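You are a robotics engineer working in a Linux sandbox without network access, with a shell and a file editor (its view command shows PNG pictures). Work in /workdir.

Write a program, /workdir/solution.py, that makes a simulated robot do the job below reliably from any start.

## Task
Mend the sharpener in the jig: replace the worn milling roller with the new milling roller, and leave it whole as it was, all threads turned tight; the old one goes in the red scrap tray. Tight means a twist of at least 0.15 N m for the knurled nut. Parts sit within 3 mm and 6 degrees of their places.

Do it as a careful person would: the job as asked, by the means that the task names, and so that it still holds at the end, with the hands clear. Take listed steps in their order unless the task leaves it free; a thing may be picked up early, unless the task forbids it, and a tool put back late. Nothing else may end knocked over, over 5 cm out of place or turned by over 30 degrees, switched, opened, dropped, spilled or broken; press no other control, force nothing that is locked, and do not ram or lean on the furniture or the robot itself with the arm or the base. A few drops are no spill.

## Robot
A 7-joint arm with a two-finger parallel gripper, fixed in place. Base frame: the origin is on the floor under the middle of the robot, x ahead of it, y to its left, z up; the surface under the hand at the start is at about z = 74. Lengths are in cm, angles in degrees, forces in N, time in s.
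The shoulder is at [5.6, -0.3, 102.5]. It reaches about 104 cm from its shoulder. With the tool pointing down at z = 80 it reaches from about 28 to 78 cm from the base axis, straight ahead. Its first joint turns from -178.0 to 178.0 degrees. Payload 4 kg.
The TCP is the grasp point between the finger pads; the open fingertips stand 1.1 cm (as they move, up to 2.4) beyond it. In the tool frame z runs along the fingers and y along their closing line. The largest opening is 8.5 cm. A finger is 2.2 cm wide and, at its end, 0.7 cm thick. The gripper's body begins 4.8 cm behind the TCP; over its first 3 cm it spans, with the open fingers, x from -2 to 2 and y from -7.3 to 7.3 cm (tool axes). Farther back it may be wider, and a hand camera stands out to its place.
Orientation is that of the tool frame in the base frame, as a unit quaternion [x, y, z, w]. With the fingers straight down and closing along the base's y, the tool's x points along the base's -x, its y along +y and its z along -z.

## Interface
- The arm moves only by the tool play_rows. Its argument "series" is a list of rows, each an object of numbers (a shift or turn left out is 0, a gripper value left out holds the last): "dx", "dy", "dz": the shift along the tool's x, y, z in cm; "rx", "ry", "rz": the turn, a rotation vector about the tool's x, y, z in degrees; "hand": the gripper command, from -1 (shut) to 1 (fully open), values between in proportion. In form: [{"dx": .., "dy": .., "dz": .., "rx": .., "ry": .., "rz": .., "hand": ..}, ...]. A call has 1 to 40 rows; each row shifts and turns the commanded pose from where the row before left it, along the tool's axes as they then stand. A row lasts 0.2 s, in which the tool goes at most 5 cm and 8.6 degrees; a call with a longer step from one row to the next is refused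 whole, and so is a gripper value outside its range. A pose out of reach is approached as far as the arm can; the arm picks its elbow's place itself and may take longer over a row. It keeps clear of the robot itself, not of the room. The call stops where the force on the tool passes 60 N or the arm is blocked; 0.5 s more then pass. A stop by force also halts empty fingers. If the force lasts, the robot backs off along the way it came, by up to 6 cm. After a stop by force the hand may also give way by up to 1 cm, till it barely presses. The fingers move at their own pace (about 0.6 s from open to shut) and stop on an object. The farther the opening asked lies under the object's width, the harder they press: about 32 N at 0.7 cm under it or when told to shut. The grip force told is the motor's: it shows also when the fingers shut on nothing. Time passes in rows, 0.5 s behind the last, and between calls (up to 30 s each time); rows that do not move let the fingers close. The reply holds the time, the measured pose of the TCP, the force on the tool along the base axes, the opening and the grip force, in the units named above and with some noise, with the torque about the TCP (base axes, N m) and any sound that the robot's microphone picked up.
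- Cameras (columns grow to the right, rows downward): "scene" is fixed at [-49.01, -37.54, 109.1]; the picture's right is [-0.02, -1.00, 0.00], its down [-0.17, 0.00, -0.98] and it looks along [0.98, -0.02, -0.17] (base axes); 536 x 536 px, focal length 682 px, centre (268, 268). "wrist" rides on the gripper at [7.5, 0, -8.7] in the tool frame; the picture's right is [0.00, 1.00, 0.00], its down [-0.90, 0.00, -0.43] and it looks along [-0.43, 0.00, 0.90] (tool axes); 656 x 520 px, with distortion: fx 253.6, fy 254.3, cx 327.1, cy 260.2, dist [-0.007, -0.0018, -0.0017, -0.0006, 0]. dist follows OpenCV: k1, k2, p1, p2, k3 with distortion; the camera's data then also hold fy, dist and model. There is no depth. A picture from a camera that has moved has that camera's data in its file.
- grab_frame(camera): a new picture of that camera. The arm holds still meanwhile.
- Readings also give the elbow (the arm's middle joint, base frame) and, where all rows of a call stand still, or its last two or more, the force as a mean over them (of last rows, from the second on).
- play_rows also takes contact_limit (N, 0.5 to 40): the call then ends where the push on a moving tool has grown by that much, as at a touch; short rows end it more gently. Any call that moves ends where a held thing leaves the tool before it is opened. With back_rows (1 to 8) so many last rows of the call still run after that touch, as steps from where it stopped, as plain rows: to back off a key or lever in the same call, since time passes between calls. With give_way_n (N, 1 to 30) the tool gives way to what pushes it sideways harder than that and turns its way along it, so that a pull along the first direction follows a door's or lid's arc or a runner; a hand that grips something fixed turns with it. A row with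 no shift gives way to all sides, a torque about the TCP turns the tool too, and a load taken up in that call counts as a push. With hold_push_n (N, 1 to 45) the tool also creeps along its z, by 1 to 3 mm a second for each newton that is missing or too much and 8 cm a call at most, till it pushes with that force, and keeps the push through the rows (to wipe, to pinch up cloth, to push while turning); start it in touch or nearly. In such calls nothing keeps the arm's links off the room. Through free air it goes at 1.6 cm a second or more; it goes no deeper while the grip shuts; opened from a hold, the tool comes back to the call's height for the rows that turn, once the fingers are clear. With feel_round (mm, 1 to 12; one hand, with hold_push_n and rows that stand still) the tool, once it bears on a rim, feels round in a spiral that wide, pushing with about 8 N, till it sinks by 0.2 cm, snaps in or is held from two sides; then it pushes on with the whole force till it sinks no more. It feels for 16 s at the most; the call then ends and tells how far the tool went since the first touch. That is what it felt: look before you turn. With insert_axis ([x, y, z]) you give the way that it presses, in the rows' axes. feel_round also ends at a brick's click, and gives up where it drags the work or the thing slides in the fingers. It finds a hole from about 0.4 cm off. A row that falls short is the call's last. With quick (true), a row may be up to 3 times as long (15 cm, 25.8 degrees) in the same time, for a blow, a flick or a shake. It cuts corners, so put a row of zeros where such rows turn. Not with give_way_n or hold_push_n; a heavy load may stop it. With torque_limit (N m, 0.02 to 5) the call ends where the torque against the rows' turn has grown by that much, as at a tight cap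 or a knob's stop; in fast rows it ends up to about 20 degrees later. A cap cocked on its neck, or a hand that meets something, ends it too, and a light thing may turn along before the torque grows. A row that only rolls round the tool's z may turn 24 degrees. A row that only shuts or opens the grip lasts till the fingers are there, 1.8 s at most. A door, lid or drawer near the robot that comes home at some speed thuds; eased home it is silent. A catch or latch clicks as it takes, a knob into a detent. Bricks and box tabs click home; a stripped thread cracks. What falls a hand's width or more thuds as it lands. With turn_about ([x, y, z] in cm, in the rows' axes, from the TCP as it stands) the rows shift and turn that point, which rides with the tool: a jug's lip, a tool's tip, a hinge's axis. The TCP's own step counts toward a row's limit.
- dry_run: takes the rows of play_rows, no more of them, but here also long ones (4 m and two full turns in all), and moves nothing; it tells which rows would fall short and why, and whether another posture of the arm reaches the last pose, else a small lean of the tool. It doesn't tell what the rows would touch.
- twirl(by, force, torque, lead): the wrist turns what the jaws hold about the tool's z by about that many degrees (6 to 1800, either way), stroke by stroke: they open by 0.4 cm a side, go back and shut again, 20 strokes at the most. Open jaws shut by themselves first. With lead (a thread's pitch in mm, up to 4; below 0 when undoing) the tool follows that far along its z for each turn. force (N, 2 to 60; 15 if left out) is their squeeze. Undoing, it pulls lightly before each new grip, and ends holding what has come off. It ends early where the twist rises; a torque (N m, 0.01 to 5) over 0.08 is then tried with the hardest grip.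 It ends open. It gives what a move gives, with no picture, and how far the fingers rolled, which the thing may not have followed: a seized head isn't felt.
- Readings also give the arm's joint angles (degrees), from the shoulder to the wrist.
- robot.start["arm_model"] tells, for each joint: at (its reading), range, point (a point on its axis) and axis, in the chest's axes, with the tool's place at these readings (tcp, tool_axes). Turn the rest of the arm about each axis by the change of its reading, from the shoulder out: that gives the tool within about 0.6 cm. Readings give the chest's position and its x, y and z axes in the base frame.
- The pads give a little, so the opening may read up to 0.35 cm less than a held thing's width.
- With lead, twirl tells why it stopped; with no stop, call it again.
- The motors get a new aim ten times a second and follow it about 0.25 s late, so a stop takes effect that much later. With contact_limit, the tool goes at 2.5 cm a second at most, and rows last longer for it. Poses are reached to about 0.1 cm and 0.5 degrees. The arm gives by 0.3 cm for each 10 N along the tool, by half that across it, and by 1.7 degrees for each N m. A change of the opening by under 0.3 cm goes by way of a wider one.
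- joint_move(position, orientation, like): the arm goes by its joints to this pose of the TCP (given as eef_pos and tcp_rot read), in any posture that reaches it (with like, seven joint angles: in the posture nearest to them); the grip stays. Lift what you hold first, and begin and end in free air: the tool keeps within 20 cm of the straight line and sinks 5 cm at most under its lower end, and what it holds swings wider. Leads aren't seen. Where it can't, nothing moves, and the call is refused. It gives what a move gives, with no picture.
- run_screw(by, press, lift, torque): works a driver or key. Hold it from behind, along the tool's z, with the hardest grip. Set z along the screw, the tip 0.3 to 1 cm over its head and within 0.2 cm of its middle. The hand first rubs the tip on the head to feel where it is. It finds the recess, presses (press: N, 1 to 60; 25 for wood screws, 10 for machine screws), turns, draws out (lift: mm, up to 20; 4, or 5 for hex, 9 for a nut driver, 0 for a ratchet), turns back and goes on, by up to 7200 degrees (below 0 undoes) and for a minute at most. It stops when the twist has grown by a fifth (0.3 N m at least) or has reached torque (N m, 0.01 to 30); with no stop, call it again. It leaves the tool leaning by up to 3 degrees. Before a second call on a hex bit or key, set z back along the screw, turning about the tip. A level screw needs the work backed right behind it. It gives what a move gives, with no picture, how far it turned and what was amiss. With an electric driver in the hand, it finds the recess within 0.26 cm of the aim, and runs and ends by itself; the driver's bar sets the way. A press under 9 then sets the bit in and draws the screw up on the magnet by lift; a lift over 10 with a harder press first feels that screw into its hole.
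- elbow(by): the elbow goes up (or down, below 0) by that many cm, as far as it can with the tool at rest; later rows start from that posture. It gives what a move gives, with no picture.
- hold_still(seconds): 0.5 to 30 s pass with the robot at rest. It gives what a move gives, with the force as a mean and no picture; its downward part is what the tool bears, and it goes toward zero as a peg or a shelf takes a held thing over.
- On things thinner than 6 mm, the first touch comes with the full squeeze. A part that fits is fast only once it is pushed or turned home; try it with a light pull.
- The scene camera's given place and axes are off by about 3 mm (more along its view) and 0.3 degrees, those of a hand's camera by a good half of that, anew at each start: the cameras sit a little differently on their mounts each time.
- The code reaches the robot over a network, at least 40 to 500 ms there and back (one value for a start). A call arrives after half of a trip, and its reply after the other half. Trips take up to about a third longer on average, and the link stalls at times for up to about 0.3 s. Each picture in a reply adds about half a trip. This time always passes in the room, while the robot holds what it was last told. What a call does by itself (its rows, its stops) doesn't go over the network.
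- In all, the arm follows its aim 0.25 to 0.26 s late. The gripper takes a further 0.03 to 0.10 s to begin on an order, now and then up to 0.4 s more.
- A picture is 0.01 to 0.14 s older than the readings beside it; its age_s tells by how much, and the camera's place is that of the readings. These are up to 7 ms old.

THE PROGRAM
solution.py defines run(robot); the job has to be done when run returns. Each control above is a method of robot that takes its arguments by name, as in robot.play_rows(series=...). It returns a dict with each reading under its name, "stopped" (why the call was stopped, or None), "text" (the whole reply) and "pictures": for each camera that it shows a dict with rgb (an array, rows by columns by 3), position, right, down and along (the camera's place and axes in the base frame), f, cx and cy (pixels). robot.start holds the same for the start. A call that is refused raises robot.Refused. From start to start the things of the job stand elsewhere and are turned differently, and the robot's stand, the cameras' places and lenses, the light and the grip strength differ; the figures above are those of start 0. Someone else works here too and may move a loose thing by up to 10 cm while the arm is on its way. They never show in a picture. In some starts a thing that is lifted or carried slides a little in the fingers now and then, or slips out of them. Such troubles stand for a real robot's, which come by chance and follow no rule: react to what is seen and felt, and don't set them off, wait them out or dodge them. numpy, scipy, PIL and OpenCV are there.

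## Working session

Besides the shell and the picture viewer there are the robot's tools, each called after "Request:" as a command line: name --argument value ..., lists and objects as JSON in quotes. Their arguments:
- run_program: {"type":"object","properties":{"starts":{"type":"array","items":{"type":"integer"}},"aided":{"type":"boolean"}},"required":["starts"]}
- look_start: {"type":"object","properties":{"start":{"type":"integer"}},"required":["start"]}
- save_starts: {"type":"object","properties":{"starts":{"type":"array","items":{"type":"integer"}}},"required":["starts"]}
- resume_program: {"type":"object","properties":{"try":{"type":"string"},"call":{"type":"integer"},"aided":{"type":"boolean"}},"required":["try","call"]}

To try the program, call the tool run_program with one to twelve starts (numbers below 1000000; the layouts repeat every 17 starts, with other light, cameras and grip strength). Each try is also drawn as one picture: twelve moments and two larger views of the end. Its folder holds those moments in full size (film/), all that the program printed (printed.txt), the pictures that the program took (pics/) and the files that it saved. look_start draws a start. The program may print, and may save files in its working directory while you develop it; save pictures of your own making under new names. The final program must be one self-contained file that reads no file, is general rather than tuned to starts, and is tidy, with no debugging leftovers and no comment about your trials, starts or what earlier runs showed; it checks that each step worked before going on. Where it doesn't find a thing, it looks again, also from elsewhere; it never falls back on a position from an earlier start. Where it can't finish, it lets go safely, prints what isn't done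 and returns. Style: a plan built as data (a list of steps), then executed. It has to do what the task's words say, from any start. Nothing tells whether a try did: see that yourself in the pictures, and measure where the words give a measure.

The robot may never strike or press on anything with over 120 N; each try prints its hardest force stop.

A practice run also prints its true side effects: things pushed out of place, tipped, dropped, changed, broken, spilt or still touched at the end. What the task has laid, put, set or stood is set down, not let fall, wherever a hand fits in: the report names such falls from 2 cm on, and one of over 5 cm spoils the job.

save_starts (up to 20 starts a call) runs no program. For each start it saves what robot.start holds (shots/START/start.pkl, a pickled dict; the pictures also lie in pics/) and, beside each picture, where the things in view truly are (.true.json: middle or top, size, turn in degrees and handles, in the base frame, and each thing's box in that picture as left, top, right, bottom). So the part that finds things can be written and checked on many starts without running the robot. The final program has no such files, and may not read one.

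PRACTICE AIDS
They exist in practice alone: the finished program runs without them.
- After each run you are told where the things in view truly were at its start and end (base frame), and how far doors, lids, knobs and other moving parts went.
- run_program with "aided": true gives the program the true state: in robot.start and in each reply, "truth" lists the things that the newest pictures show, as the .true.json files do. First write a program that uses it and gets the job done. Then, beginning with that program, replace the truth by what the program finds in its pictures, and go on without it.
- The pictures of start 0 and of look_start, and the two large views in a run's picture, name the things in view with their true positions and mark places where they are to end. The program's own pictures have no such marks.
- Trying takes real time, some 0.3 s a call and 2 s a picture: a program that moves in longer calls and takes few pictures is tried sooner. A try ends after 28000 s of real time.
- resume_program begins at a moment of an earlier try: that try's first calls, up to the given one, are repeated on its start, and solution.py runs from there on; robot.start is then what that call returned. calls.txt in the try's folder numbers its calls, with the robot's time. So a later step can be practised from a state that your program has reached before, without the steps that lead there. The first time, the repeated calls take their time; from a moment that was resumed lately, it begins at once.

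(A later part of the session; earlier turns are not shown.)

```bash
cd /workdir; ls; wc -l src/*.py dev/*; cat dev/build.sh; cat dev/trace.py
```

```text
__pycache__
dev
pics
runs
shots
solution.py
src
start0
   23 src/00_head.py
  188 src/10_geometry.py
  108 src/20_things.py
  224 src/30_vision.py
  174 src/40_arm.py
  178 src/50_bench.py
  218 src/55_handling.py
  266 src/60_steps.py
    5 dev/build.sh
   27 dev/core.py
    8 dev/d1.py
   16 dev/d2.py
   69 dev/dims.py
   90 dev/lib0.py
   17 dev/mont.py
    2 dev/pp.sh
    8 dev/sub.py
   14 dev/t1.py
   26 dev/t2.py
   14 dev/t3.py
    9 dev/t4.py
   32 dev/t5.py
   23 dev/t6.py
   77 dev/trace.py
 1816 total
#!/bin/bash
# build.sh [extra dev files...]  ("final" for the plain program)
cd /workdir
if [ "$1" = final ]; then cat src/[0-9]*.py > solution.py; else cat src/[0-9]*.py dev/trace.py "$@" > solution.py; fi
python -m py_compile solution.py && wc -l solution.py


# ======================= development trace (not part of the final program) =======================
import pickle as _pickle, time as _time, traceback as _tb
np.set_printoptions(suppress=True, precision=2, linewidth=250)
_LOG = open('log.txt', 'w', buffering=1)
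_S = dict(n=0, t=0.0, truth=[], depth=0, bench=None, k=0)
_SHOTS = open('shots.bin', 'wb')
_NAMES = {'first nut': 'knurled nut', 'second nut': 'knurled nut', 'top': 'sharpener top', 'ring gear': 'ring gear',
          'worn roller': 'worn milling roller', 'new roller': 'new milling roller', 'scrap tray': 'scrap tray',
          'roller holder': 'roller holder', 'body': 'sharpener body'}
def _log(*a):
    print('%4d %6.1f' % (_S['n'], _S['t']), ' ' * _S['depth'], *a, file=_LOG)
def _err(thing, pose=None):
    pose = thing.pose if pose is None else pose
    ts = [t for t in _S['truth'] or [] if t['name'] == _NAMES.get(thing.name) and 'centre' in t]
    if not ts or pose is None: return ''
    sk = apply(pose, thing.shape.skin); m = apply(pose, thing.shape.middle)
    t = min(ts, key=lambda t: np.linalg.norm(m - t['centre']))
    return 'ERR %s true tilt %s%s' % (m - t['centre'], t.get('tilt'), ' dyaw %.1f' % wrap(yaw_of(pose) - t['yaw'], thing.kind.period) if thing.kind.period else '')
def _p(pose): return '%s t%.1f y%.1f' % (pose[:3, 3], tilt_of(pose), yaw_of(pose))
class _Robot:
    def __init__(s, r): s.r = r; s.start = r.start; s.Refused = r.Refused
    def __getattr__(s, name):
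        def call(**k):
            o = getattr(s.r, name)(**k); _S['n'] += 1; _S['t'] = o.get('time_s', _S['t'])
            if name == 'grab_frame':
                _S['truth'] = o.get('truth'); b = _S['bench']; pic = dict(o['pictures'][k['camera']])
                pic['png'] = cv2.imencode('.png', pic.pop('rgb'))[1]
                b.others()
                _pickle.dump(dict(n=_S['n'], cam=k['camera'], pic=pic, truth=o.get('truth'), mount=b.arm.mount, correction=b.arm.correction,
                                  reading={a: v for a, v in b.arm.reading.items() if a not in ('pictures', 'truth')}, table=b.table, held=b.held and b.held.name, hold=b.hold,
                                  things={t.name: (t.pose, t.mounted, t.home) for t in b.things.values()}), _SHOTS); _SHOTS.flush()
            if 'eef_pos' in o:
                print('%4d %6.1f      .' % (_S['n'], _S['t']), name, len(k.get('series', [])), {a: v for a, v in k.items() if a != 'series'} or '', np.array(o['eef_pos']), 'j7 %.0f' % o['joint angles'][-1],
                      'F', np.array(o.get('mean force', o['force'])), 'tz %.2f w %.2f g %.0f' % (o['torque'][2], o['width'], o['grasp_force']), o['stopped'] or '', file=_LOG)
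            return o
        return call
def _wrap(owner, name, after=None, before=None):
    get, put_ = (owner.__getitem__, owner.__setitem__) if isinstance(owner, dict) else (lambda n: getattr(owner, n), lambda n, v: setattr(owner, n, v))
    f = get(name)
    def g(*a, **k):
        if before: before(*a, **k)
        _S['depth'] += 1; t0 = _time.process_time()
        try: r = f(*a, **k)
        except Exception as e:
            _S['depth'] -= 1
            if not getattr(e, 'told', 0): _log('!!', name, repr(e)); e.told = 1
            raise
        _S['depth'] -= 1; _S['cpu'] = _time.process_time() - t0
        if after: after(r, *a, **k)
        return r
    put_(name, g)
_G = globals()
_wrap(Bench, '__init__', lambda r, b, robot: _S.update(bench=b))
_wrap(_G, 'perform', before=lambda b, label, *a: _log('=====', label))
_wrap(Bench, 'rate', lambda r, b, th, vs, gs: _log('rate', th.name, len(vs), 'views', len(gs), 'guesses', np.array([x[0] for x in r]), *([_p(r[0][1]), 'tone', np.array(tone(vs, th.shape, r[0][1], b.others(th))), _err(th, r[0][1])] if r else [])))
_wrap(Bench, 'recognise', lambda r, b, th, *a: _log('recognise', th.name, r, 'cpu %.1f' % _S['cpu']))
_wrap(Bench, 'search', before=lambda b, th, p: _log('SEARCH', th.name, p))
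_wrap(Bench, 'examine', lambda r, b, vs, *a: _log('examine', _p(b.body.pose), 'in jig', (inverse(b.jig.pose) @ b.body.pose)[:2, 3], 'corr', b.arm.correction[:3, 3], rotation_of(b.arm.correction), _err(b.body),
      {t.name[:6]: round(float(support(vs, t.shape, t.pose, b.others(t))), 2) for t in b.things.values() if t.mounted}))
_wrap(_G, 'plan_grasp', lambda r, b, part, goals, ml: _log('plan', part.name, len(goals), 'goals', None if r is None else '%s lean %.0f twist %.0f' % (r[:3, 3], 180 - tilt_of(r), b.arm.twist(r)), 'cpu %.1f' % _S['cpu']))
_wrap(_G, 'pick', before=lambda b, part, tool: _log('PICK', part.name))
_wrap(_G, 'put', before=lambda b, goals, *a, **k: _log('PUT', b.held.name, _p(goals[0]) if len(goals) else None))
def _grip_after(r, b, view):
    d = inverse(_S['hold']) @ b.hold
    _log('grip', b.held.name, 'moved', (b.hold - _S['hold'])[:3, 3], 'tip %.1f' % tilt_of(d), 'support %.2f' % support([view], b.held.shape, view.tool @ b.hold, b.others(b.held)), _err(b.held, view.tool @ b.hold))
_wrap(_G, 'check_grip', _grip_after, lambda b, v: _S.update(hold=b.hold))
_wrap(_G, 'seat', lambda r, b, tool, n: _log('SEATED', b.held.name, 'after', _S['k'], 'pushes; off', (b.arm.pose - tool)[:3, 3]), lambda b, tool, n: _S.update(k=0))
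_wrap(Arm, 'push', lambda r, a, goal, step, force: (_S.update(k=_S['k'] + 1), _log('push', r, 'short by', (a.pose - goal)[:3, 3])))
_wrap(_G, 'tighten', lambda r, b, nut: _log('TIGHTEN', nut.name, '%.3f' % r, 'j7 %.0f' % b.arm.last_joint))
_run = run
def run(robot):
    try: _run(_Robot(robot))
    except Exception:
        _log(_tb.format_exc()); print(_tb.format_exc()[-600:])
    _log('END cpu %.0f' % _time.process_time())
```

```bash
cd /workdir; cat src/00_head.py src/10_geometry.py src/20_things.py
```

```text
"""Replace the worn milling roller of the sharpener that stands in the jig.

Every thing is described by a few prisms. Their edges are fitted to the wrist camera's pictures,
on the table as well as between the fingers. The job is the list PLAN; each of its steps looks
where its part is, brings it to its goal and checks the result. A step that goes wrong starts
over from whatever is then seen.

Lengths are in cm and angles in degrees; a pose is a 4 x 4 matrix in the base frame.
"""
from collections import namedtuple
from itertools import product

import cv2
import numpy as np
from scipy import ndimage
from scipy.spatial.transform import Rotation

UP = np.array([0.0, 0.0, 1.0])


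class Trouble(Exception):
    """A step went wrong in a way that a fresh attempt may cure."""


# ---------------------------------------------------------------------------------------------
# Poses and shapes
# ---------------------------------------------------------------------------------------------

def shift(x=0.0, y=0.0, z=0.0):
    pose = np.eye(4)
    pose[:3, 3] = x, y, z
    return pose


def turn(x=0.0, y=0.0, z=0.0):
    """The pose that turns by a rotation vector."""
    pose = np.eye(4)
    pose[:3, :3] = cv2.Rodrigues(np.radians([x, y, z]).astype(float))[0]
    return pose


def nudge(step):
    return shift(*step[:3]) @ turn(*step[3:6])


def inverse(pose):
    return np.linalg.inv(pose)


def apply(pose, points):
    return np.asarray(points, float) @ pose[:3, :3].T + pose[:3, 3]


def placed(pose, position):
    """The same orientation at another position."""
    pose = pose.copy()
    pose[:3, 3] = position
    return pose


def raised(pose, height):
    return shift(z=height) @ pose


def pivoted(pose, frame, step):
    """The pose after a motion that is given in another frame."""
    return frame @ nudge(step) @ inverse(frame) @ pose


def rotation_of(pose):
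    return Rotation.from_matrix(pose[:3, :3]).as_rotvec(degrees=True)


def heading(vector):
    return np.degrees(np.arctan2(vector[1], vector[0]))


def yaw_of(pose):
    return heading(pose[:3, 0])


def tilt_of(pose):
    return np.degrees(np.arccos(np.clip(pose[2, 2], -1, 1)))


def wrap(angle, period=360.0):
    return (angle + period / 2) % period - period / 2


def within(pose, goal, distance, angle):
    error = inverse(goal) @ pose
    return np.linalg.norm(error[:3, 3]) < distance and np.linalg.norm(rotation_of(error)) < angle


def apart(one, other):
    """Level distance between two poses."""
    return np.linalg.norm(one[:2, 3] - other[:2, 3])


def unit(vectors):
    return vectors / np.maximum(np.linalg.norm(vectors, axis=-1, keepdims=True), 1e-9)


def grid(*axes):
    return np.array(list(product(*axes)), float)


def around(extent, step):
    """Evenly spaced values on both sides of 0."""
    return step * np.arange(-round(extent / step), round(extent / step) + 1)


# An upright prism over a rectangle with half sides a, b and corner radius r, centred at x, y.
# A "solid" shows edges and fills room, a "shell" only shows edges, a "bulk" only fills room, and
# a "hole" shows its rims.
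Prism = namedtuple("Prism", "a b r z0 z1 x y role", defaults=(0.0, 0.0, "solid"))


def cylinder(r, z0, z1, x=0.0, y=0.0, role="solid"):
    return Prism(r, r, r, z0, z1, x, y, role)


def outline(prism, step):
    """Points round a prism's base, and the outward normals there."""
    points, normals = [], []
    arc = int(np.clip(round(prism.r * 1.6 / step), 4, 12)) if prism.r > 0.1 else 0
    a, b = prism.a - prism.r, prism.b - prism.r
    corners = np.array([[a, b], [-a, b], [-a, -b], [a, -b], [a, b]])
    for k in range(4):
        side = round(np.linalg.norm(corners[k + 1] - corners[k]) / step)
        angles = np.r_[(np.arange(arc) + 0.5) / max(arc, 1), np.ones(side)]
        share = np.r_[np.zeros(arc), (np.arange(side) + 0.5) / max(side, 1)]
        normal = np.c_[np.cos((k + angles) * np.pi / 2), np.sin((k + angles) * np.pi / 2)]
        points.append(corners[k] + np.outer(share, corners[k + 1] - corners[k]) + prism.r * normal)
        normals.append(normal)
    return np.vstack(points) + [prism.x, prism.y], np.vstack(normals)


class Shape:
    """A rigid thing made of prisms, in its own frame."""

    def __init__(self, *prisms, step=0.3):
        self.prisms, self.step = prisms, step
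        self.outlines = [outline(prism, step) for prism in prisms]
        self.filled = np.array([p[:7] for p in prisms if p.role in ("solid", "bulk")])
        self.skin = np.vstack([
            np.c_[points, np.full(len(points), z)]
            for prism, (points, _) in zip(prisms, self.outlines) if prism.role != "hole"
            for z in np.linspace(prism.z0, prism.z1, 2 + int((prism.z1 - prism.z0) / 2 / step))])
        self.middle = (self.skin.min(0) + self.skin.max(0)) / 2
        self.radius = np.linalg.norm(self.skin - self.middle, axis=1).max()

    def distance(self, points):
        """Signed distance of points from the shape."""
        a, b, r, z0, z1, x, y = self.filled.T
        u = np.abs(points[..., 0, None] - x) - (a - r)
        v = np.abs(points[..., 1, None] - y) - (b - r)
        side = np.hypot(np.maximum(u, 0), np.maximum(v, 0)) + np.minimum(np.maximum(u, v), 0) - r
        end = np.maximum(z0 - points[..., 2, None], points[..., 2, None] - z1)
        outside = np.hypot(np.maximum(side, 0), np.maximum(end, 0))
        return (outside + np.minimum(np.maximum(side, end), 0)).min(-1)

    def hides(self, points, eye):
        """Which points the shape hides from the eye."""
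        rays = unit(eye - points)
        nearest = np.einsum("ij,ij->i", self.middle - points, rays)
        miss = np.linalg.norm(points + nearest[:, None] * rays - self.middle, axis=1)
        travel = np.maximum(nearest - self.radius, 0.08)
        end = np.minimum(nearest + self.radius, np.linalg.norm(eye - points, axis=1))
        hidden = np.zeros(len(points), bool)
        going = np.flatnonzero((miss < self.radius) & (travel < end))
        while len(going):
            gap = self.distance(points[going] + travel[going, None] * rays[going])
            hidden[going] = gap < -0.012
            travel[going] += np.maximum(gap, 0.12)
            going = going[~hidden[going] & (travel[going] < end[going])]
        return hidden

    def edges(self, eye):
        """Points on the edges that show from the eye, and the tangents there."""
        found = []
        for prism, (points, normals) in zip(self.prisms, self.outlines):
            if prism.role == "bulk":
                continue
            facing = np.einsum("ij,ij->i", normals, eye[:2] - points) > 0
            tangents = np.c_[-normals[:, 1], normals[:, 0], np.zeros(len(points))]
            for z, in_view in ((prism.z1, eye[2] > prism.z1), (prism.z0, eye[2] < prism.z0)):
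                shown = in_view | (facing & (prism.role != "hole"))
                found.append((np.c_[points, np.full(len(points), z)][shown], tangents[shown]))
            if prism.role != "hole":
                count = max(2, round((prism.z1 - prism.z0) / self.step))
                heights = prism.z0 + (np.arange(count) + 0.5) / count * (prism.z1 - prism.z0)
                for k in np.flatnonzero(facing != np.roll(facing, 1)):
                    graze = np.tile((points[k] + points[k - 1]) / 2, (count, 1))
                    found.append((np.c_[graze, heights], np.tile(UP, (count, 1))))
        points, tangents = (np.vstack(part) for part in zip(*found))
        shown = ~self.hides(points, eye)
        return points[shown], tangents[shown]


def gap_between(shape, pose, others):
    """The least distance of a shape from other (shape, pose) pairs; below 0 where they overlap."""
    skin, gap = apply(pose, shape.skin), 5.0
    for other, at in others:
        local = apply(inverse(at), skin)
        local = local[np.linalg.norm(local - other.middle, axis=1) < other.radius + gap]
        if len(local):
            theirs = apply(inverse(pose) @ at, other.skin)
            gap = min(gap, other.distance(local).min(), shape.distance(theirs).min())
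    return gap



# ---------------------------------------------------------------------------------------------
# The things of the job, and the hand
# ---------------------------------------------------------------------------------------------

STUD_X, STUD_TOP = 4.0, 14.2
PIN_Y, PIN_TOP = 1.1, 10.8
STUD_HOLES = [(-STUD_X, 0.0), (STUD_X, 0.0)]

JIG = Shape(Prism(7.8, 5.2, 0, 0, 0.8), Prism(6.0, 3.9, 0.3, 0.8, 2.8), step=0.4)
BODY = Shape(Prism(4.8, 2.7, 0.8, 0.9, 6.0, role="bulk"), cylinder(2.0, 6.0, 6.7),
             *[Prism(0.8, 2.7, 0.8, 2.8, 10.9, x) for x, _ in STUD_HOLES],
             *[cylinder(0.28, 10.9, STUD_TOP, x) for x, _ in STUD_HOLES],
             *[Prism(3.2, 0.1, 0, 10.7, 10.9, 0, y, "bulk") for y in (-2.5, 2.5)])
RING = Shape(Prism(4.9, 2.9, 0.8, 0, 0.8), cylinder(1.9, 0, 0.8, role="hole"),
             *[cylinder(0.33, 0, 0.8, x, role="hole") for x, _ in STUD_HOLES])
TOP = Shape(Prism(4.9, 2.9, 0.8, 0, 1.4), cylinder(1.38, 1.4, 2.6), cylinder(0.78, 0, 2.6, role="hole"),
            *[cylinder(0.33, 0, 1.4, x, role="hole") for x, _ in STUD_HOLES])
NUT = Shape(cylinder(0.68, 0, 1.25), cylinder(1.28, 1.25, 2.4), cylinder(0.32, 0, 2.4, role="hole"), step=0.2)
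ROLLER = Shape(cylinder(0.7, 0, 5.0), cylinder(0.55, 5.0, 5.8), cylinder(0.73, 4.85, 5.15, role="bulk"), step=0.2)
HOLDER = Shape(Prism(3.0, 3.0, 0, 0, 1.4), cylinder(0.17, 1.4, 3.2, role="bulk"))
TRAY = Shape(Prism(6.5, 5.0, 0.9, 0.5, 2.7, role="shell"), Prism(6.2, 4.7, 0.7, 0.4, 2.7, role="hole"),
             Prism(6.2, 4.7, 0.7, 0, 0.4, role="bulk"),
             *[Prism(0.14, 4.3, 0, 0, 2.7, x, 0, "bulk") for x in (-6.35, 6.35)],
             *[Prism(5.8, 0.14, 0, 0, 2.7, 0, y, "bulk") for y in (-4.85, 4.85)], step=0.4)

CARRIER, BOSS_TOP, HOLDER_SEAT, TRAY_FLOOR, TRAY_INSIDE = 6.7, 2.6, 1.4, 0.4, (6.4, 4.9)
RING_HOME, TOP_HOME = shift(z=10.9), shift(z=11.7)
ROLLER_HOMES = [shift(0, y, CARRIER) for y in (-PIN_Y, PIN_Y)]
NUT_HOMES = [shift(x, y, 13.1) for x, y in STUD_HOLES]
PITCH, THREAD_LENGTH = 0.1, 0.6
SHARPENER = Shape(*[prism._replace(x=prism.x + at[0, 3], z0=prism.z0 + at[2, 3], z1=prism.z1 + at[2, 3])
                    for shape, at in [(JIG, np.eye(4)), (TOP, TOP_HOME), *[(NUT, at) for at in NUT_HOMES]]
                    for prism in shape.prisms], Prism(4.8, 2.7, 0.8, 0.9, 11.7, role="bulk"), step=0.4)

# Where the fingers take a part: its width there, the height of the grip on a standing and on a
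# lying part, how far the tips reach past it, and the shifts along the part that are worth trying.
Grip = namedtuple("Grip", "width height waist bite shifts")

# period: the turn after which it looks the same (0 if round); rests: the tilts at which it comes
# to rest; warmth, lightness: the ranges of its colour; proof: the support that its edges must find.
Kind = namedtuple("Kind", "shape period rests warmth lightness proof grip", defaults=(None,))

GREY, ANY = (-0.3, 0.25), (0.0, 2.0)
SHARPENER_KIND = Kind(SHARPENER, 180, (0,), (-1, 1), ANY, 0.35)
JIG_KIND, BODY_KIND = SHARPENER_KIND._replace(shape=JIG), SHARPENER_KIND._replace(shape=BODY)
TRAY_KIND = Kind(TRAY, 180, (0,), (0.35, 1), ANY, 0.5)
HOLDER_KIND = Kind(HOLDER, 90, (0,), (0.2, 0.7), ANY, 0.5)
NUT_KIND = Kind(NUT, 0, (0, 65, 90, 180), GREY, (0, 0.65), 0.45, Grip(2.55, 1.85, 1.8, 0.5, (0,)))
TOP_KIND = Kind(TOP, 180, (0, 90, 180), GREY, (0.4, 2), 0.5, Grip(5.8, 0.7, 0.7, 0.52, (0, -1.5, 1.5, -3, 3)))
RING_KIND = Kind(RING, 180, (0,), GREY, (0.25, 2), 0.5, Grip(5.8, 0.4, 0.4, 0.28, (0, -1.5, 1.5, -3, 3)))
WORN_KIND = Kind(ROLLER, 0, (0, 90, 180), (0.3, 1), ANY, 0.4, Grip(1.38, 5.0, 3.4, 0.6, (0,)))
NEW_KIND = WORN_KIND._replace(warmth=(-0.4, 0.55))


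class Thing:
    """A thing of the job: where it was last seen, and where it belongs on the sharpener's body."""

    def __init__(self, name, kind, home=None):
        self.name, self.kind, self.shape, self.home = name, kind, kind.shape, home
        self.pose = None
        self.mounted = False

    @property
    def middle(self):
        return apply(self.pose, self.shape.middle)


def orientations(kind, tilts):
    """Orientations that cover all the ways in which a thing can lie at these tilts."""
    fine = np.degrees(0.8 / kind.shape.radius)
    spins = np.arange(0, kind.period, fine) if kind.period else [0]
    for tilt in tilts:
        count = max(1, round(360 * np.sin(np.radians(tilt)) / max(fine, 25 if kind.period else 0)))
        for bearing, spin in product(np.arange(count) * 360 / count, spins):
            yield turn(z=bearing) @ turn(y=tilt) @ turn(z=spin - bearing)


def likest(kind, pose, former):
    """Of the poses in which a thing looks the same, the one nearest to a former pose."""
    spin = yaw_of(inverse(pose) @ former)
    return pose @ turn(z=kind.period * round(spin / kind.period) if kind.period else 0)


def resting(shape, orientation, point):
    """The pose in which a shape's middle is over a point and its lowest spot is level with it."""
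    middle = apply(orientation, shape.middle)
    return placed(orientation, point - [middle[0], middle[1], apply(orientation, shape.skin)[:, 2].min()])


FULL_OPENING = 8.5
WRIST = Shape(cylinder(4.3, -31, -7.3), Prism(1.5, 2.0, 0, -10.8, -6.6, -3.9),
              Prism(1.9, 1.7, 0, -10.5, -6.8, 7.5), Prism(2.4, 5.0, 0, -14.6, -11.5, 5.5), step=1.0)


def fingertip(opening):
    """How far the fingertips stand beyond the TCP; they swing forward as they close."""
    return np.sqrt(5.71 ** 2 - (opening / 2 - 0.54) ** 2) - 3.24


def fingers(opening):
    """Pads, links and palm in the tool frame."""
    tip, half = fingertip(opening), opening / 2
    return Shape(Prism(2.0, 5.5 + 0.22 * opening, 0, -8.0, -4.8),
                 *[Prism(1.1, 0.37, 0, tip - 3.8, tip, 0, side * (half + 0.37)) for side in (-1, 1)],
                 *[Prism(1.5, 0.7, 0, tip - 5.0, tip - 3.0, 0, side * (half + 1.2)) for side in (-1, 1)],
                 *[Prism(2.0, 2.1, 0, -4.8, tip - 4.0, 0, side * (0.7 * half + 2.3)) for side in (-1, 1)], step=0.5)
```

```bash
cd /workdir; cat src/30_vision.py src/40_arm.py
```

```text
# ---------------------------------------------------------------------------------------------
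# Seeing
# ---------------------------------------------------------------------------------------------

FAINTEST_EDGE = 0.015
DIRECTIONS = 8
MOUNT_SPREAD, FIXED = (0.2, 0.2, 0.3, 0.25, 0.25, 0.25), (1e-4,) * 6
REACHES = (6, 4, 2.5, 1.5)     # pixels within which edges are sought, round by round

# Placed shapes that move as one, the frame that they move in, and how far they may be off in it.
Group = namedtuple("Group", "members frame spread")


def camera_pose(picture):
    left, _, right = np.linalg.svd(np.array([picture["right"], picture["down"], picture["along"]]).T)
    pose = shift(*picture["position"])
    pose[:3, :3] = left @ right
    return pose


def sample(image, pixels):
    pixels = pixels.astype(np.float32)
    return cv2.remap(image, pixels[..., 0], pixels[..., 1], cv2.INTER_LINEAR, borderMode=cv2.BORDER_REPLICATE)


def edge_strength(dx, dy, nx, ny):
    """How much more the colour changes across a line with this normal than along it."""
    return np.sqrt(np.mean((dx * nx + dy * ny) ** 2, -1)) - np.sqrt(np.mean((dx * ny - dy * nx) ** 2, -1))


class View:
    """A picture of the wrist camera, with the places of camera and fingers."""

    def __init__(self, picture, mount, correction, opening):
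        self.picture = picture
        self.tool = camera_pose(picture) @ inverse(mount)
        self.camera = camera_pose(picture) @ correction
        self.fingers = fingers(opening)
        self.colour = cv2.GaussianBlur(picture["rgb"].astype(np.float32), (0, 0), 0.7)
        level = cv2.GaussianBlur(self.colour.mean(2), (0, 0), 3)[..., None] + 30
        self.dx = cv2.Sobel(self.colour, -1, 1, 0, scale=1 / 8) / level
        self.dy = cv2.Sobel(self.colour, -1, 0, 1, scale=1 / 8) / level
        self.size = np.array(self.colour.shape[1::-1])

    def project(self, points):
        local = apply(inverse(self.camera), points)
        depth = np.maximum(local[..., 2], 0.5)
        x, y = np.clip(local[..., 0] / depth, -3, 3), np.clip(local[..., 1] / depth, -3, 3)
        lens, square = self.picture, x * x + y * y
        k1, k2, p1, p2, _ = lens.get("dist", np.zeros(5))
        gain = 1 + square * (k1 + k2 * square) + 2 * p1 * y + 2 * p2 * x
        return np.stack([lens["f"] * (x * gain + p2 * square) + lens["cx"],
                         lens.get("fy", lens["f"]) * (y * gain + p1 * square) + lens["cy"]], -1)

    def scale_at(self, point):
        """Pixels for each cm."""
        return self.picture["f"] / np.linalg.norm(point - self.camera[:3, 3])

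    def shows(self, points, others):
        """Which points lie in the picture, hidden neither by the fingers nor by the others."""
        pixels = self.project(points)
        shown = np.all((pixels > 4) & (pixels < self.size - 5), axis=1)
        for shape, pose in [(self.fingers, self.tool), *others]:
            back = inverse(pose)
            shown[shown] = ~shape.hides(apply(back, points[shown]), apply(back, self.camera[:3, 3]))
        return shown

    def edges(self, shape, pose, others=None):
        """Points on a placed shape's edges and their normals in the picture; with others, those that show."""
        points, tangents = shape.edges(apply(inverse(pose), self.camera[:3, 3]))
        points, tangents = apply(pose, points), tangents @ pose[:3, :3].T
        along = self.project(points + 0.05 * tangents) - self.project(points)
        shown = np.linalg.norm(along, axis=1) > 0.04
        if others is not None:
            shown &= self.shows(points, others)
        return points[shown], unit(along[shown, ::-1] * [1, -1])

    def match(self, points, normals, reach):
        """How many pixels along its normal the picture's edge lies from each point; nan for none."""
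        if not len(points):
            return np.zeros(0)
        steps = np.arange(-reach - 0.5, reach + 0.6, 0.5)
        pixels = self.project(points)[:, None] + steps[:, None] * normals[:, None]
        nx, ny = normals.T[:, :, None, None]
        dx, dy = sample(self.dx, pixels), sample(self.dy, pixels)
        slope = np.sqrt(np.mean((dx * nx + dy * ny) ** 2, -1))
        before, here, after = slope[:, :-2], slope[:, 1:-1], slope[:, 2:]
        strength = edge_strength(dx, dy, nx, ny)[:, 1:-1]
        peaks = (here >= before) & (here > after) & (strength > FAINTEST_EDGE)
        merit = peaks * np.sqrt(np.abs(strength)) / (1 + (steps[1:-1] / reach) ** 2)
        best = np.arange(len(points)), merit.argmax(1)
        bend = np.minimum(before[best] - 2 * here[best] + after[best], -1e-9)
        offsets = steps[1:-1][best[1]] + 0.25 * (before[best] - after[best]) / bend
        return np.where(peaks[best], offsets, np.nan)

    def edge_maps(self, others, slack):
        """For each direction, how near each pixel is to an edge that the others don't account for."""
        unknown = np.ones(self.size[::-1], np.uint8)
        for prism, (points, _) in zip(self.fingers.prisms, self.fingers.outlines):
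            corners = np.vstack([np.c_[points, np.full(len(points), z)] for z in (prism.z0, prism.z1)])
            cv2.fillConvexPoly(unknown, cv2.convexHull(self.project(apply(self.tool, corners)).astype(np.int32)), 0)
        for index, other in enumerate(others):
            points, normals = self.edges(*other, without(others, index))
            for pixel, along in zip(self.project(points), 2.5 * normals[:, ::-1] * [1, -1]):
                cv2.line(unknown, np.rint(pixel - along).astype(int), np.rint(pixel + along).astype(int), 0, 2)
        unknown[[0, -1]] = unknown[:, [0, -1]] = 0
        disc = cv2.getStructuringElement(cv2.MORPH_ELLIPSE, (2 * slack + 1,) * 2)
        maps = []
        for angle in np.arange(DIRECTIONS) * np.pi / DIRECTIONS:
            strength = edge_strength(self.dx, self.dy, np.float32(np.cos(angle)), np.float32(np.sin(angle)))
            strength = np.clip(strength / FAINTEST_EDGE - 0.6, 0, None)
            maps.append(cv2.dilate(unknown * strength / (1 + strength), disc))
        return maps - 0.7 * np.mean(maps, 0)

    def blank(self, points, others):
        """Whether all the points show, with no edge at any of them."""
        pixels = self.project(points)[None]
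        slope = np.hypot(sample(self.dx, pixels), sample(self.dy, pixels))
        return slope.max() < 3 * FAINTEST_EDGE and self.shows(points, others).all()

    def levers(self, frame, points, normals):
        """Pixels that the points move along their normals for each of a frame's six small motions."""
        here = self.project(points)
        pull = np.stack([np.sum((self.project(points + 0.01 * axis) - here) * normals, 1) / 0.01
                         for axis in frame[:3, :3].T], 1)
        return np.c_[pull, np.radians(np.cross(apply(inverse(frame), points), pull))]


def without(items, index):
    return items[:index] + items[index + 1:]


def best_first(rated):
    return sorted(rated, key=lambda pair: -pair[0])


def fit(views, groups, others, reaches=REACHES, mount_spread=FIXED):
    """Move groups, and the camera on its mount, till the edges lie on those of the pictures.

    Returns each group's motion and the camera's; the views keep the latter.
    """
    spread = np.concatenate([group.spread for group in groups] + [mount_spread])
    state = np.zeros(len(spread))
    cameras = [view.camera for view in views]
    motions = [np.eye(4)] * len(groups)
    owners = [k for k, group in enumerate(groups) for _ in group.members]
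    for reach in reaches:
        members = [(shape, motion @ pose) for group, motion in zip(groups, motions) for shape, pose in group.members]
        levers, offsets = [], []
        for view, (index, k) in product(views, enumerate(owners)):
            points, normals = view.edges(*members[index], without(members, index) + others)
            found = view.match(points, normals, reach)
            points, normals = points[np.isfinite(found)], normals[np.isfinite(found)]
            lever = np.zeros((len(points), len(state)))
            lever[:, 6 * k:6 * k + 6] = view.levers(groups[k].frame @ shift(*state[6 * k:6 * k + 3]), points, normals)
            lever[:, -6:] = -view.levers(view.camera, points, normals)
            levers.append(lever)
            offsets.append(found[np.isfinite(found)])
        levers, offsets = np.vstack(levers), np.concatenate(offsets)
        step = np.zeros(len(state))
        for width in np.geomspace(reach, max(reach / 4, 0.4), 8):
            weighted = levers.T / (1 + ((offsets - levers @ step) / width) ** 2)
            step = np.linalg.solve(weighted @ levers + np.diag(spread ** -2.0), weighted @ offsets - state / spread ** 2)
        state += step
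        motions = [group.frame @ nudge(state[6 * k:]) @ inverse(group.frame) for k, group in enumerate(groups)]
        for view, camera in zip(views, cameras):
            view.camera = camera @ nudge(state[-6:])
    return motions, nudge(state[-6:])


def fitted(views, shape, pose, frame, spread, others, reaches=REACHES):
    """The pose of a single shape, fitted to the pictures."""
    return fit(views, [Group([(shape, pose)], frame, spread)], others, reaches)[0][0] @ pose


def support(views, shape, pose, others):
    """The share of a placed shape's visible edges that the pictures bear out."""
    found = np.concatenate([view.match(*view.edges(shape, pose, others), 1.5) for view in views])
    found = np.nan_to_num(found, nan=9.0)
    return np.sum(1 / (1 + found ** 4)) / max(len(found), 20 * len(views))


def tone(views, shape, pose, others):
    """The colour at a placed shape: its warmth (red over blue), and its lightness beside the table's."""
    colours = []
    for view in views:
        points = apply(pose, shape.middle + 0.85 * (shape.skin - shape.middle))
        points = points[view.shows(points, others)]
        if len(points):
            colours.append(sample(view.colour, view.project(points)[None])[0] / np.percentile(view.colour, 80))
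    if not colours:
        return np.nan, np.nan
    red, green, blue = np.vstack(colours).T
    return np.median((red - blue) / (red + blue + 0.05)), np.median(green)


def scan(views, shape, turns, centres, shifts, others, count):
    """The likeliest poses of a shape that rests, in one of some orientations, near one of some points."""
    maps = [view.edge_maps(others, max(1, round(0.25 * view.scale_at(np.mean(centres, 0))))) for view in views]
    rated = []
    for orientation, centre in product(list(turns), centres):
        pose, scores = resting(shape, orientation, centre), 0
        for view, edge_map in zip(views, maps):
            points, normals = view.edges(shape, pose)
            some = slice(None, None, 1 + len(points) // 80)
            columns, rows = np.clip(np.rint(view.project(points[some] + shifts[:, None])), 0, view.size - 1).astype(int).T
            directions = np.rint(np.arctan2(normals[some, 1], normals[some, 0]) / np.pi * DIRECTIONS).astype(int)
            scores = scores + edge_map[directions[:, None] % DIRECTIONS, rows, columns].mean(0)
        rated.append((scores.max(), shift(*shifts[scores.argmax()]) @ pose))
    return [pose for _, pose in best_first(rated)[:count]]


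def red_spot(picture, height):
    """Where the largest red patch of a picture lies at a height, or None."""
    red, green, blue = cv2.GaussianBlur(picture["rgb"], (0, 0), 1).astype(float).transpose(2, 0, 1)
    labels, count = ndimage.label(red > 2.4 * np.maximum(green, blue) + 15)
    if count == 0:
        return None
    row, column = np.argwhere(labels == 1 + np.bincount(labels.ravel())[1:].argmax()).mean(0)
    camera = camera_pose(picture)
    ray = camera[:3, :3] @ [column - picture["cx"], row - picture["cy"], picture["f"]]
    return camera[:3, 3] + ray * (height - camera[2, 3]) / ray[2] if ray[2] < 0 else None


# ---------------------------------------------------------------------------------------------
# The arm
# ---------------------------------------------------------------------------------------------

DOWN = turn(x=180)
ROW_KEYS = ("dx", "dy", "dz", "rx", "ry", "rz")
ROW_TURN, ROW_ROLL, CALL_ROWS = 8.0, 24.0, 40
FAST, LOADED, CAREFUL, SLOW = 4.0, 2.0, 0.4, 0.12     # cm for each row
TOUCH, BUMP = 3.0, 7.0                                # N
YIELD = 0.05                                          # cm for each N
MOST_TWIST = 160
SQUEEZE = 1.0


def split(tool):
    """A tool's orientation as a lean from straight down (a rotation vector) and a yaw."""
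    lean = unit(np.cross(-UP, tool[:3, 2])) * (180 - tilt_of(tool))
    return lean, yaw_of(turn(*-lean) @ tool)


def rows_along(poses):
    steps = [inverse(here) @ there for here, there in zip(poses, poses[1:])]
    return [dict(zip(ROW_KEYS, map(float, [*step[:3, 3], *rotation_of(step)]))) for step in steps]


class Arm:
    """The robot's arm, moved by poses. Its aim is the commanded pose, from which rows go on."""

    def __init__(self, robot):
        self.robot, self.reading = robot, robot.start
        self.aim = self.pose
        self.load = None
        self.mount = inverse(self.pose) @ camera_pose(robot.start["pictures"]["wrist"])
        self.correction = np.eye(4)
        joints = robot.start["arm_model"]["point"] @ np.array(robot.start["chest axes"]) + robot.start["chest position"]
        self.base, self.shoulder, elbow, wrist = joints[[0, 1, 3, 5]]
        self.hand_length = np.linalg.norm(wrist - self.pose[:3, 3])
        self.span = np.linalg.norm(elbow - self.shoulder) + np.linalg.norm(wrist - elbow)

    @property
    def pose(self):
        pose = shift(*self.reading["eef_pos"])
        pose[:3, :3] = Rotation.from_quat(self.reading["tcp_rot"]).as_matrix()
        return pose

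    @property
    def opening(self):
        return self.reading["width"]

    @property
    def side(self):
        """To which side the tool is twisted: 1 or -1."""
        return np.copysign(1, self.twist(self.aim))

    def wrist(self, tool):
        return tool[:3, 3] - self.hand_length * tool[:3, 2]

    def bearing(self, point):
        return heading(point - self.base)

    def twist(self, tool):
        """How far the camera's side of the tool is turned from facing outward."""
        return wrap(split(tool)[1] - self.bearing(self.wrist(tool)))

    def reaches(self, tool):
        stretch = np.linalg.norm(self.wrist(tool) - self.shoulder) / self.span
        return 0.52 < stretch < 0.985 and abs(self.twist(tool)) < MOST_TWIST

    def can_pass(self, *goals):
        """Whether the joints allow the way through these poses, as a dry run tells."""
        poses = [self.aim]
        for goal in goals:
            poses += self.path(poses[-1], goal, FAST)[::-3][::-1]
        return "would fall short" not in self.robot.dry_run(series=rows_along(poses)[:CALL_ROWS])

    def strain(self, tool):
        """A cost that prefers the tool upright, with wrist and camera on the robot's side."""
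        outward = unit((tool[:3, 3] - self.base) * [1, 1, 0])
        return ((180 - tilt_of(tool)) ** 2 / 30 + 60 * max(0, -tool[:3, 2] @ outward)
                + abs(abs(self.twist(tool)) - 135) / 30)

    def path(self, start, goal, step):
        """Poses along the straight way to a goal, turning the way round that the wrist allows."""
        (lean, yaw), (final_lean, final_yaw) = split(start), split(goal)
        swing = wrap(final_yaw - yaw)
        if abs(swing) > 10:
            swing = self.twist(goal) - self.twist(start)
            swing += wrap(self.bearing(self.wrist(goal)) - self.bearing(self.wrist(start)))
        way = goal[:3, 3] - start[:3, 3]
        turning = np.hypot(swing, np.linalg.norm(final_lean - lean))
        count = 1 + int(max(np.linalg.norm(way) / step, turning / ROW_TURN))
        return [placed(turn(*lean + share * (final_lean - lean)) @ turn(z=yaw + share * swing) @ DOWN,
                       start[:3, 3] + share * way) for share in np.linspace(0, 1, count + 1)]

    def play(self, rows, **limits):
        """Play rows; tells whether one of the limits ended them."""
        for first in range(0, len(rows), CALL_ROWS):
            self.reading = self.robot.play_rows(series=rows[first:first + CALL_ROWS], **limits)
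            if self.reading["stopped"]:
                self.aim = self.pose
                break
        stopped = self.reading["stopped"] or ""
        if self.load and ("left the tool" in stopped or self.opening < self.load - 0.65 * SQUEEZE):
            self.load = None
            raise Trouble("the part slipped out of the fingers")
        if stopped and not limits:
            raise Trouble(f"the arm was stopped: {stopped}")
        return bool(stopped)

    def follow(self, poses, **limits):
        self.aim = poses[-1]
        stopped = self.play(rows_along(poses), **limits)
        if not within(self.pose, self.aim, 1.2, 6):
            self.aim = self.pose
            raise Trouble("the arm fell short of its way")
        return stopped

    def move(self, goal, step=FAST):
        self.follow(self.path(self.aim, goal, min(step, LOADED) if self.load else step))

    def feel(self, goal, step, force):
        """Go toward a pose till the push on the tool grows by a force; tells whether it did."""
        poses = self.path(self.aim, goal, step)
        touched = self.follow(poses, contact_limit=force)
        if touched:
            way = unit(goal[:3, 3] - poses[0][:3, 3])
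            nearest = min(poses, key=lambda pose: np.linalg.norm(pose[:3, 3] - self.pose[:3, 3]))
            self.aim = shift(*way * (way @ (self.pose - nearest)[:3, 3])) @ nearest
        return touched

    def pause(self, then=()):
        """Go on through some poses and stand still; gives the mean force on the tool."""
        poses = [self.aim, *then]
        self.follow(poses + poses[-1:] * 3)
        return np.array(self.reading["mean force"])

    def settle(self, goal, tolerance=0.06):
        """Get to a pose in free air, taking up what the arm falls short of its aim."""
        for _ in range(4):
            if within(self.pose, goal, tolerance, 6 * tolerance):
                return
            lag = inverse(self.aim) @ self.pose
            self.aim = self.aim @ nudge(0.6 * np.r_[lag[:3, 3], rotation_of(lag)])
            self.move(goal, CAREFUL)

    def push(self, goal, step, force):
        """Go to a pose, on through brief knocks, unless a lasting force stands against it; tells whether one does."""
        free, way, reached = self.pause(), unit((goal - self.aim)[:3, 3]), -np.inf
        while way @ (goal - self.aim)[:3, 3] > 0 and self.feel(goal, step, force):
            felt = self.pause([shift(*force * YIELD * way) @ self.aim]) - free
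            before, reached = reached, way @ self.pose[:3, 3]
            if -felt @ way > 0.6 * force or np.linalg.norm(felt) > force + BUMP or reached < before + 0.03:
                return True
        return (free - self.pause()) @ way > 0.6 * force

    def roll(self, angle, lead=0.0, step=ROW_ROLL, **limits):
        """Turn the upright tool anticlockwise as seen from above, rising by the lead for each turn."""
        angles = np.linspace(0, angle, 2 + int(abs(angle) / step - 1e-6))
        return self.follow([self.aim @ shift(z=-lead * at / 360) @ turn(z=-at) for at in angles], **limits)

    def open(self, opening):
        self.load = None
        self.play([{"hand": float(np.clip(2 * opening / FULL_OPENING - 1, -1, 1))}])

    def close_on(self, width):
        self.open(width - SQUEEZE)
        if abs(self.opening - width + 0.1) > 0.45:
            raise Trouble("the fingers didn't close on the part")

    def look(self):
        picture = self.robot.grab_frame(camera="wrist")["pictures"]["wrist"]
        return View(picture, self.mount, self.correction, self.opening)
```

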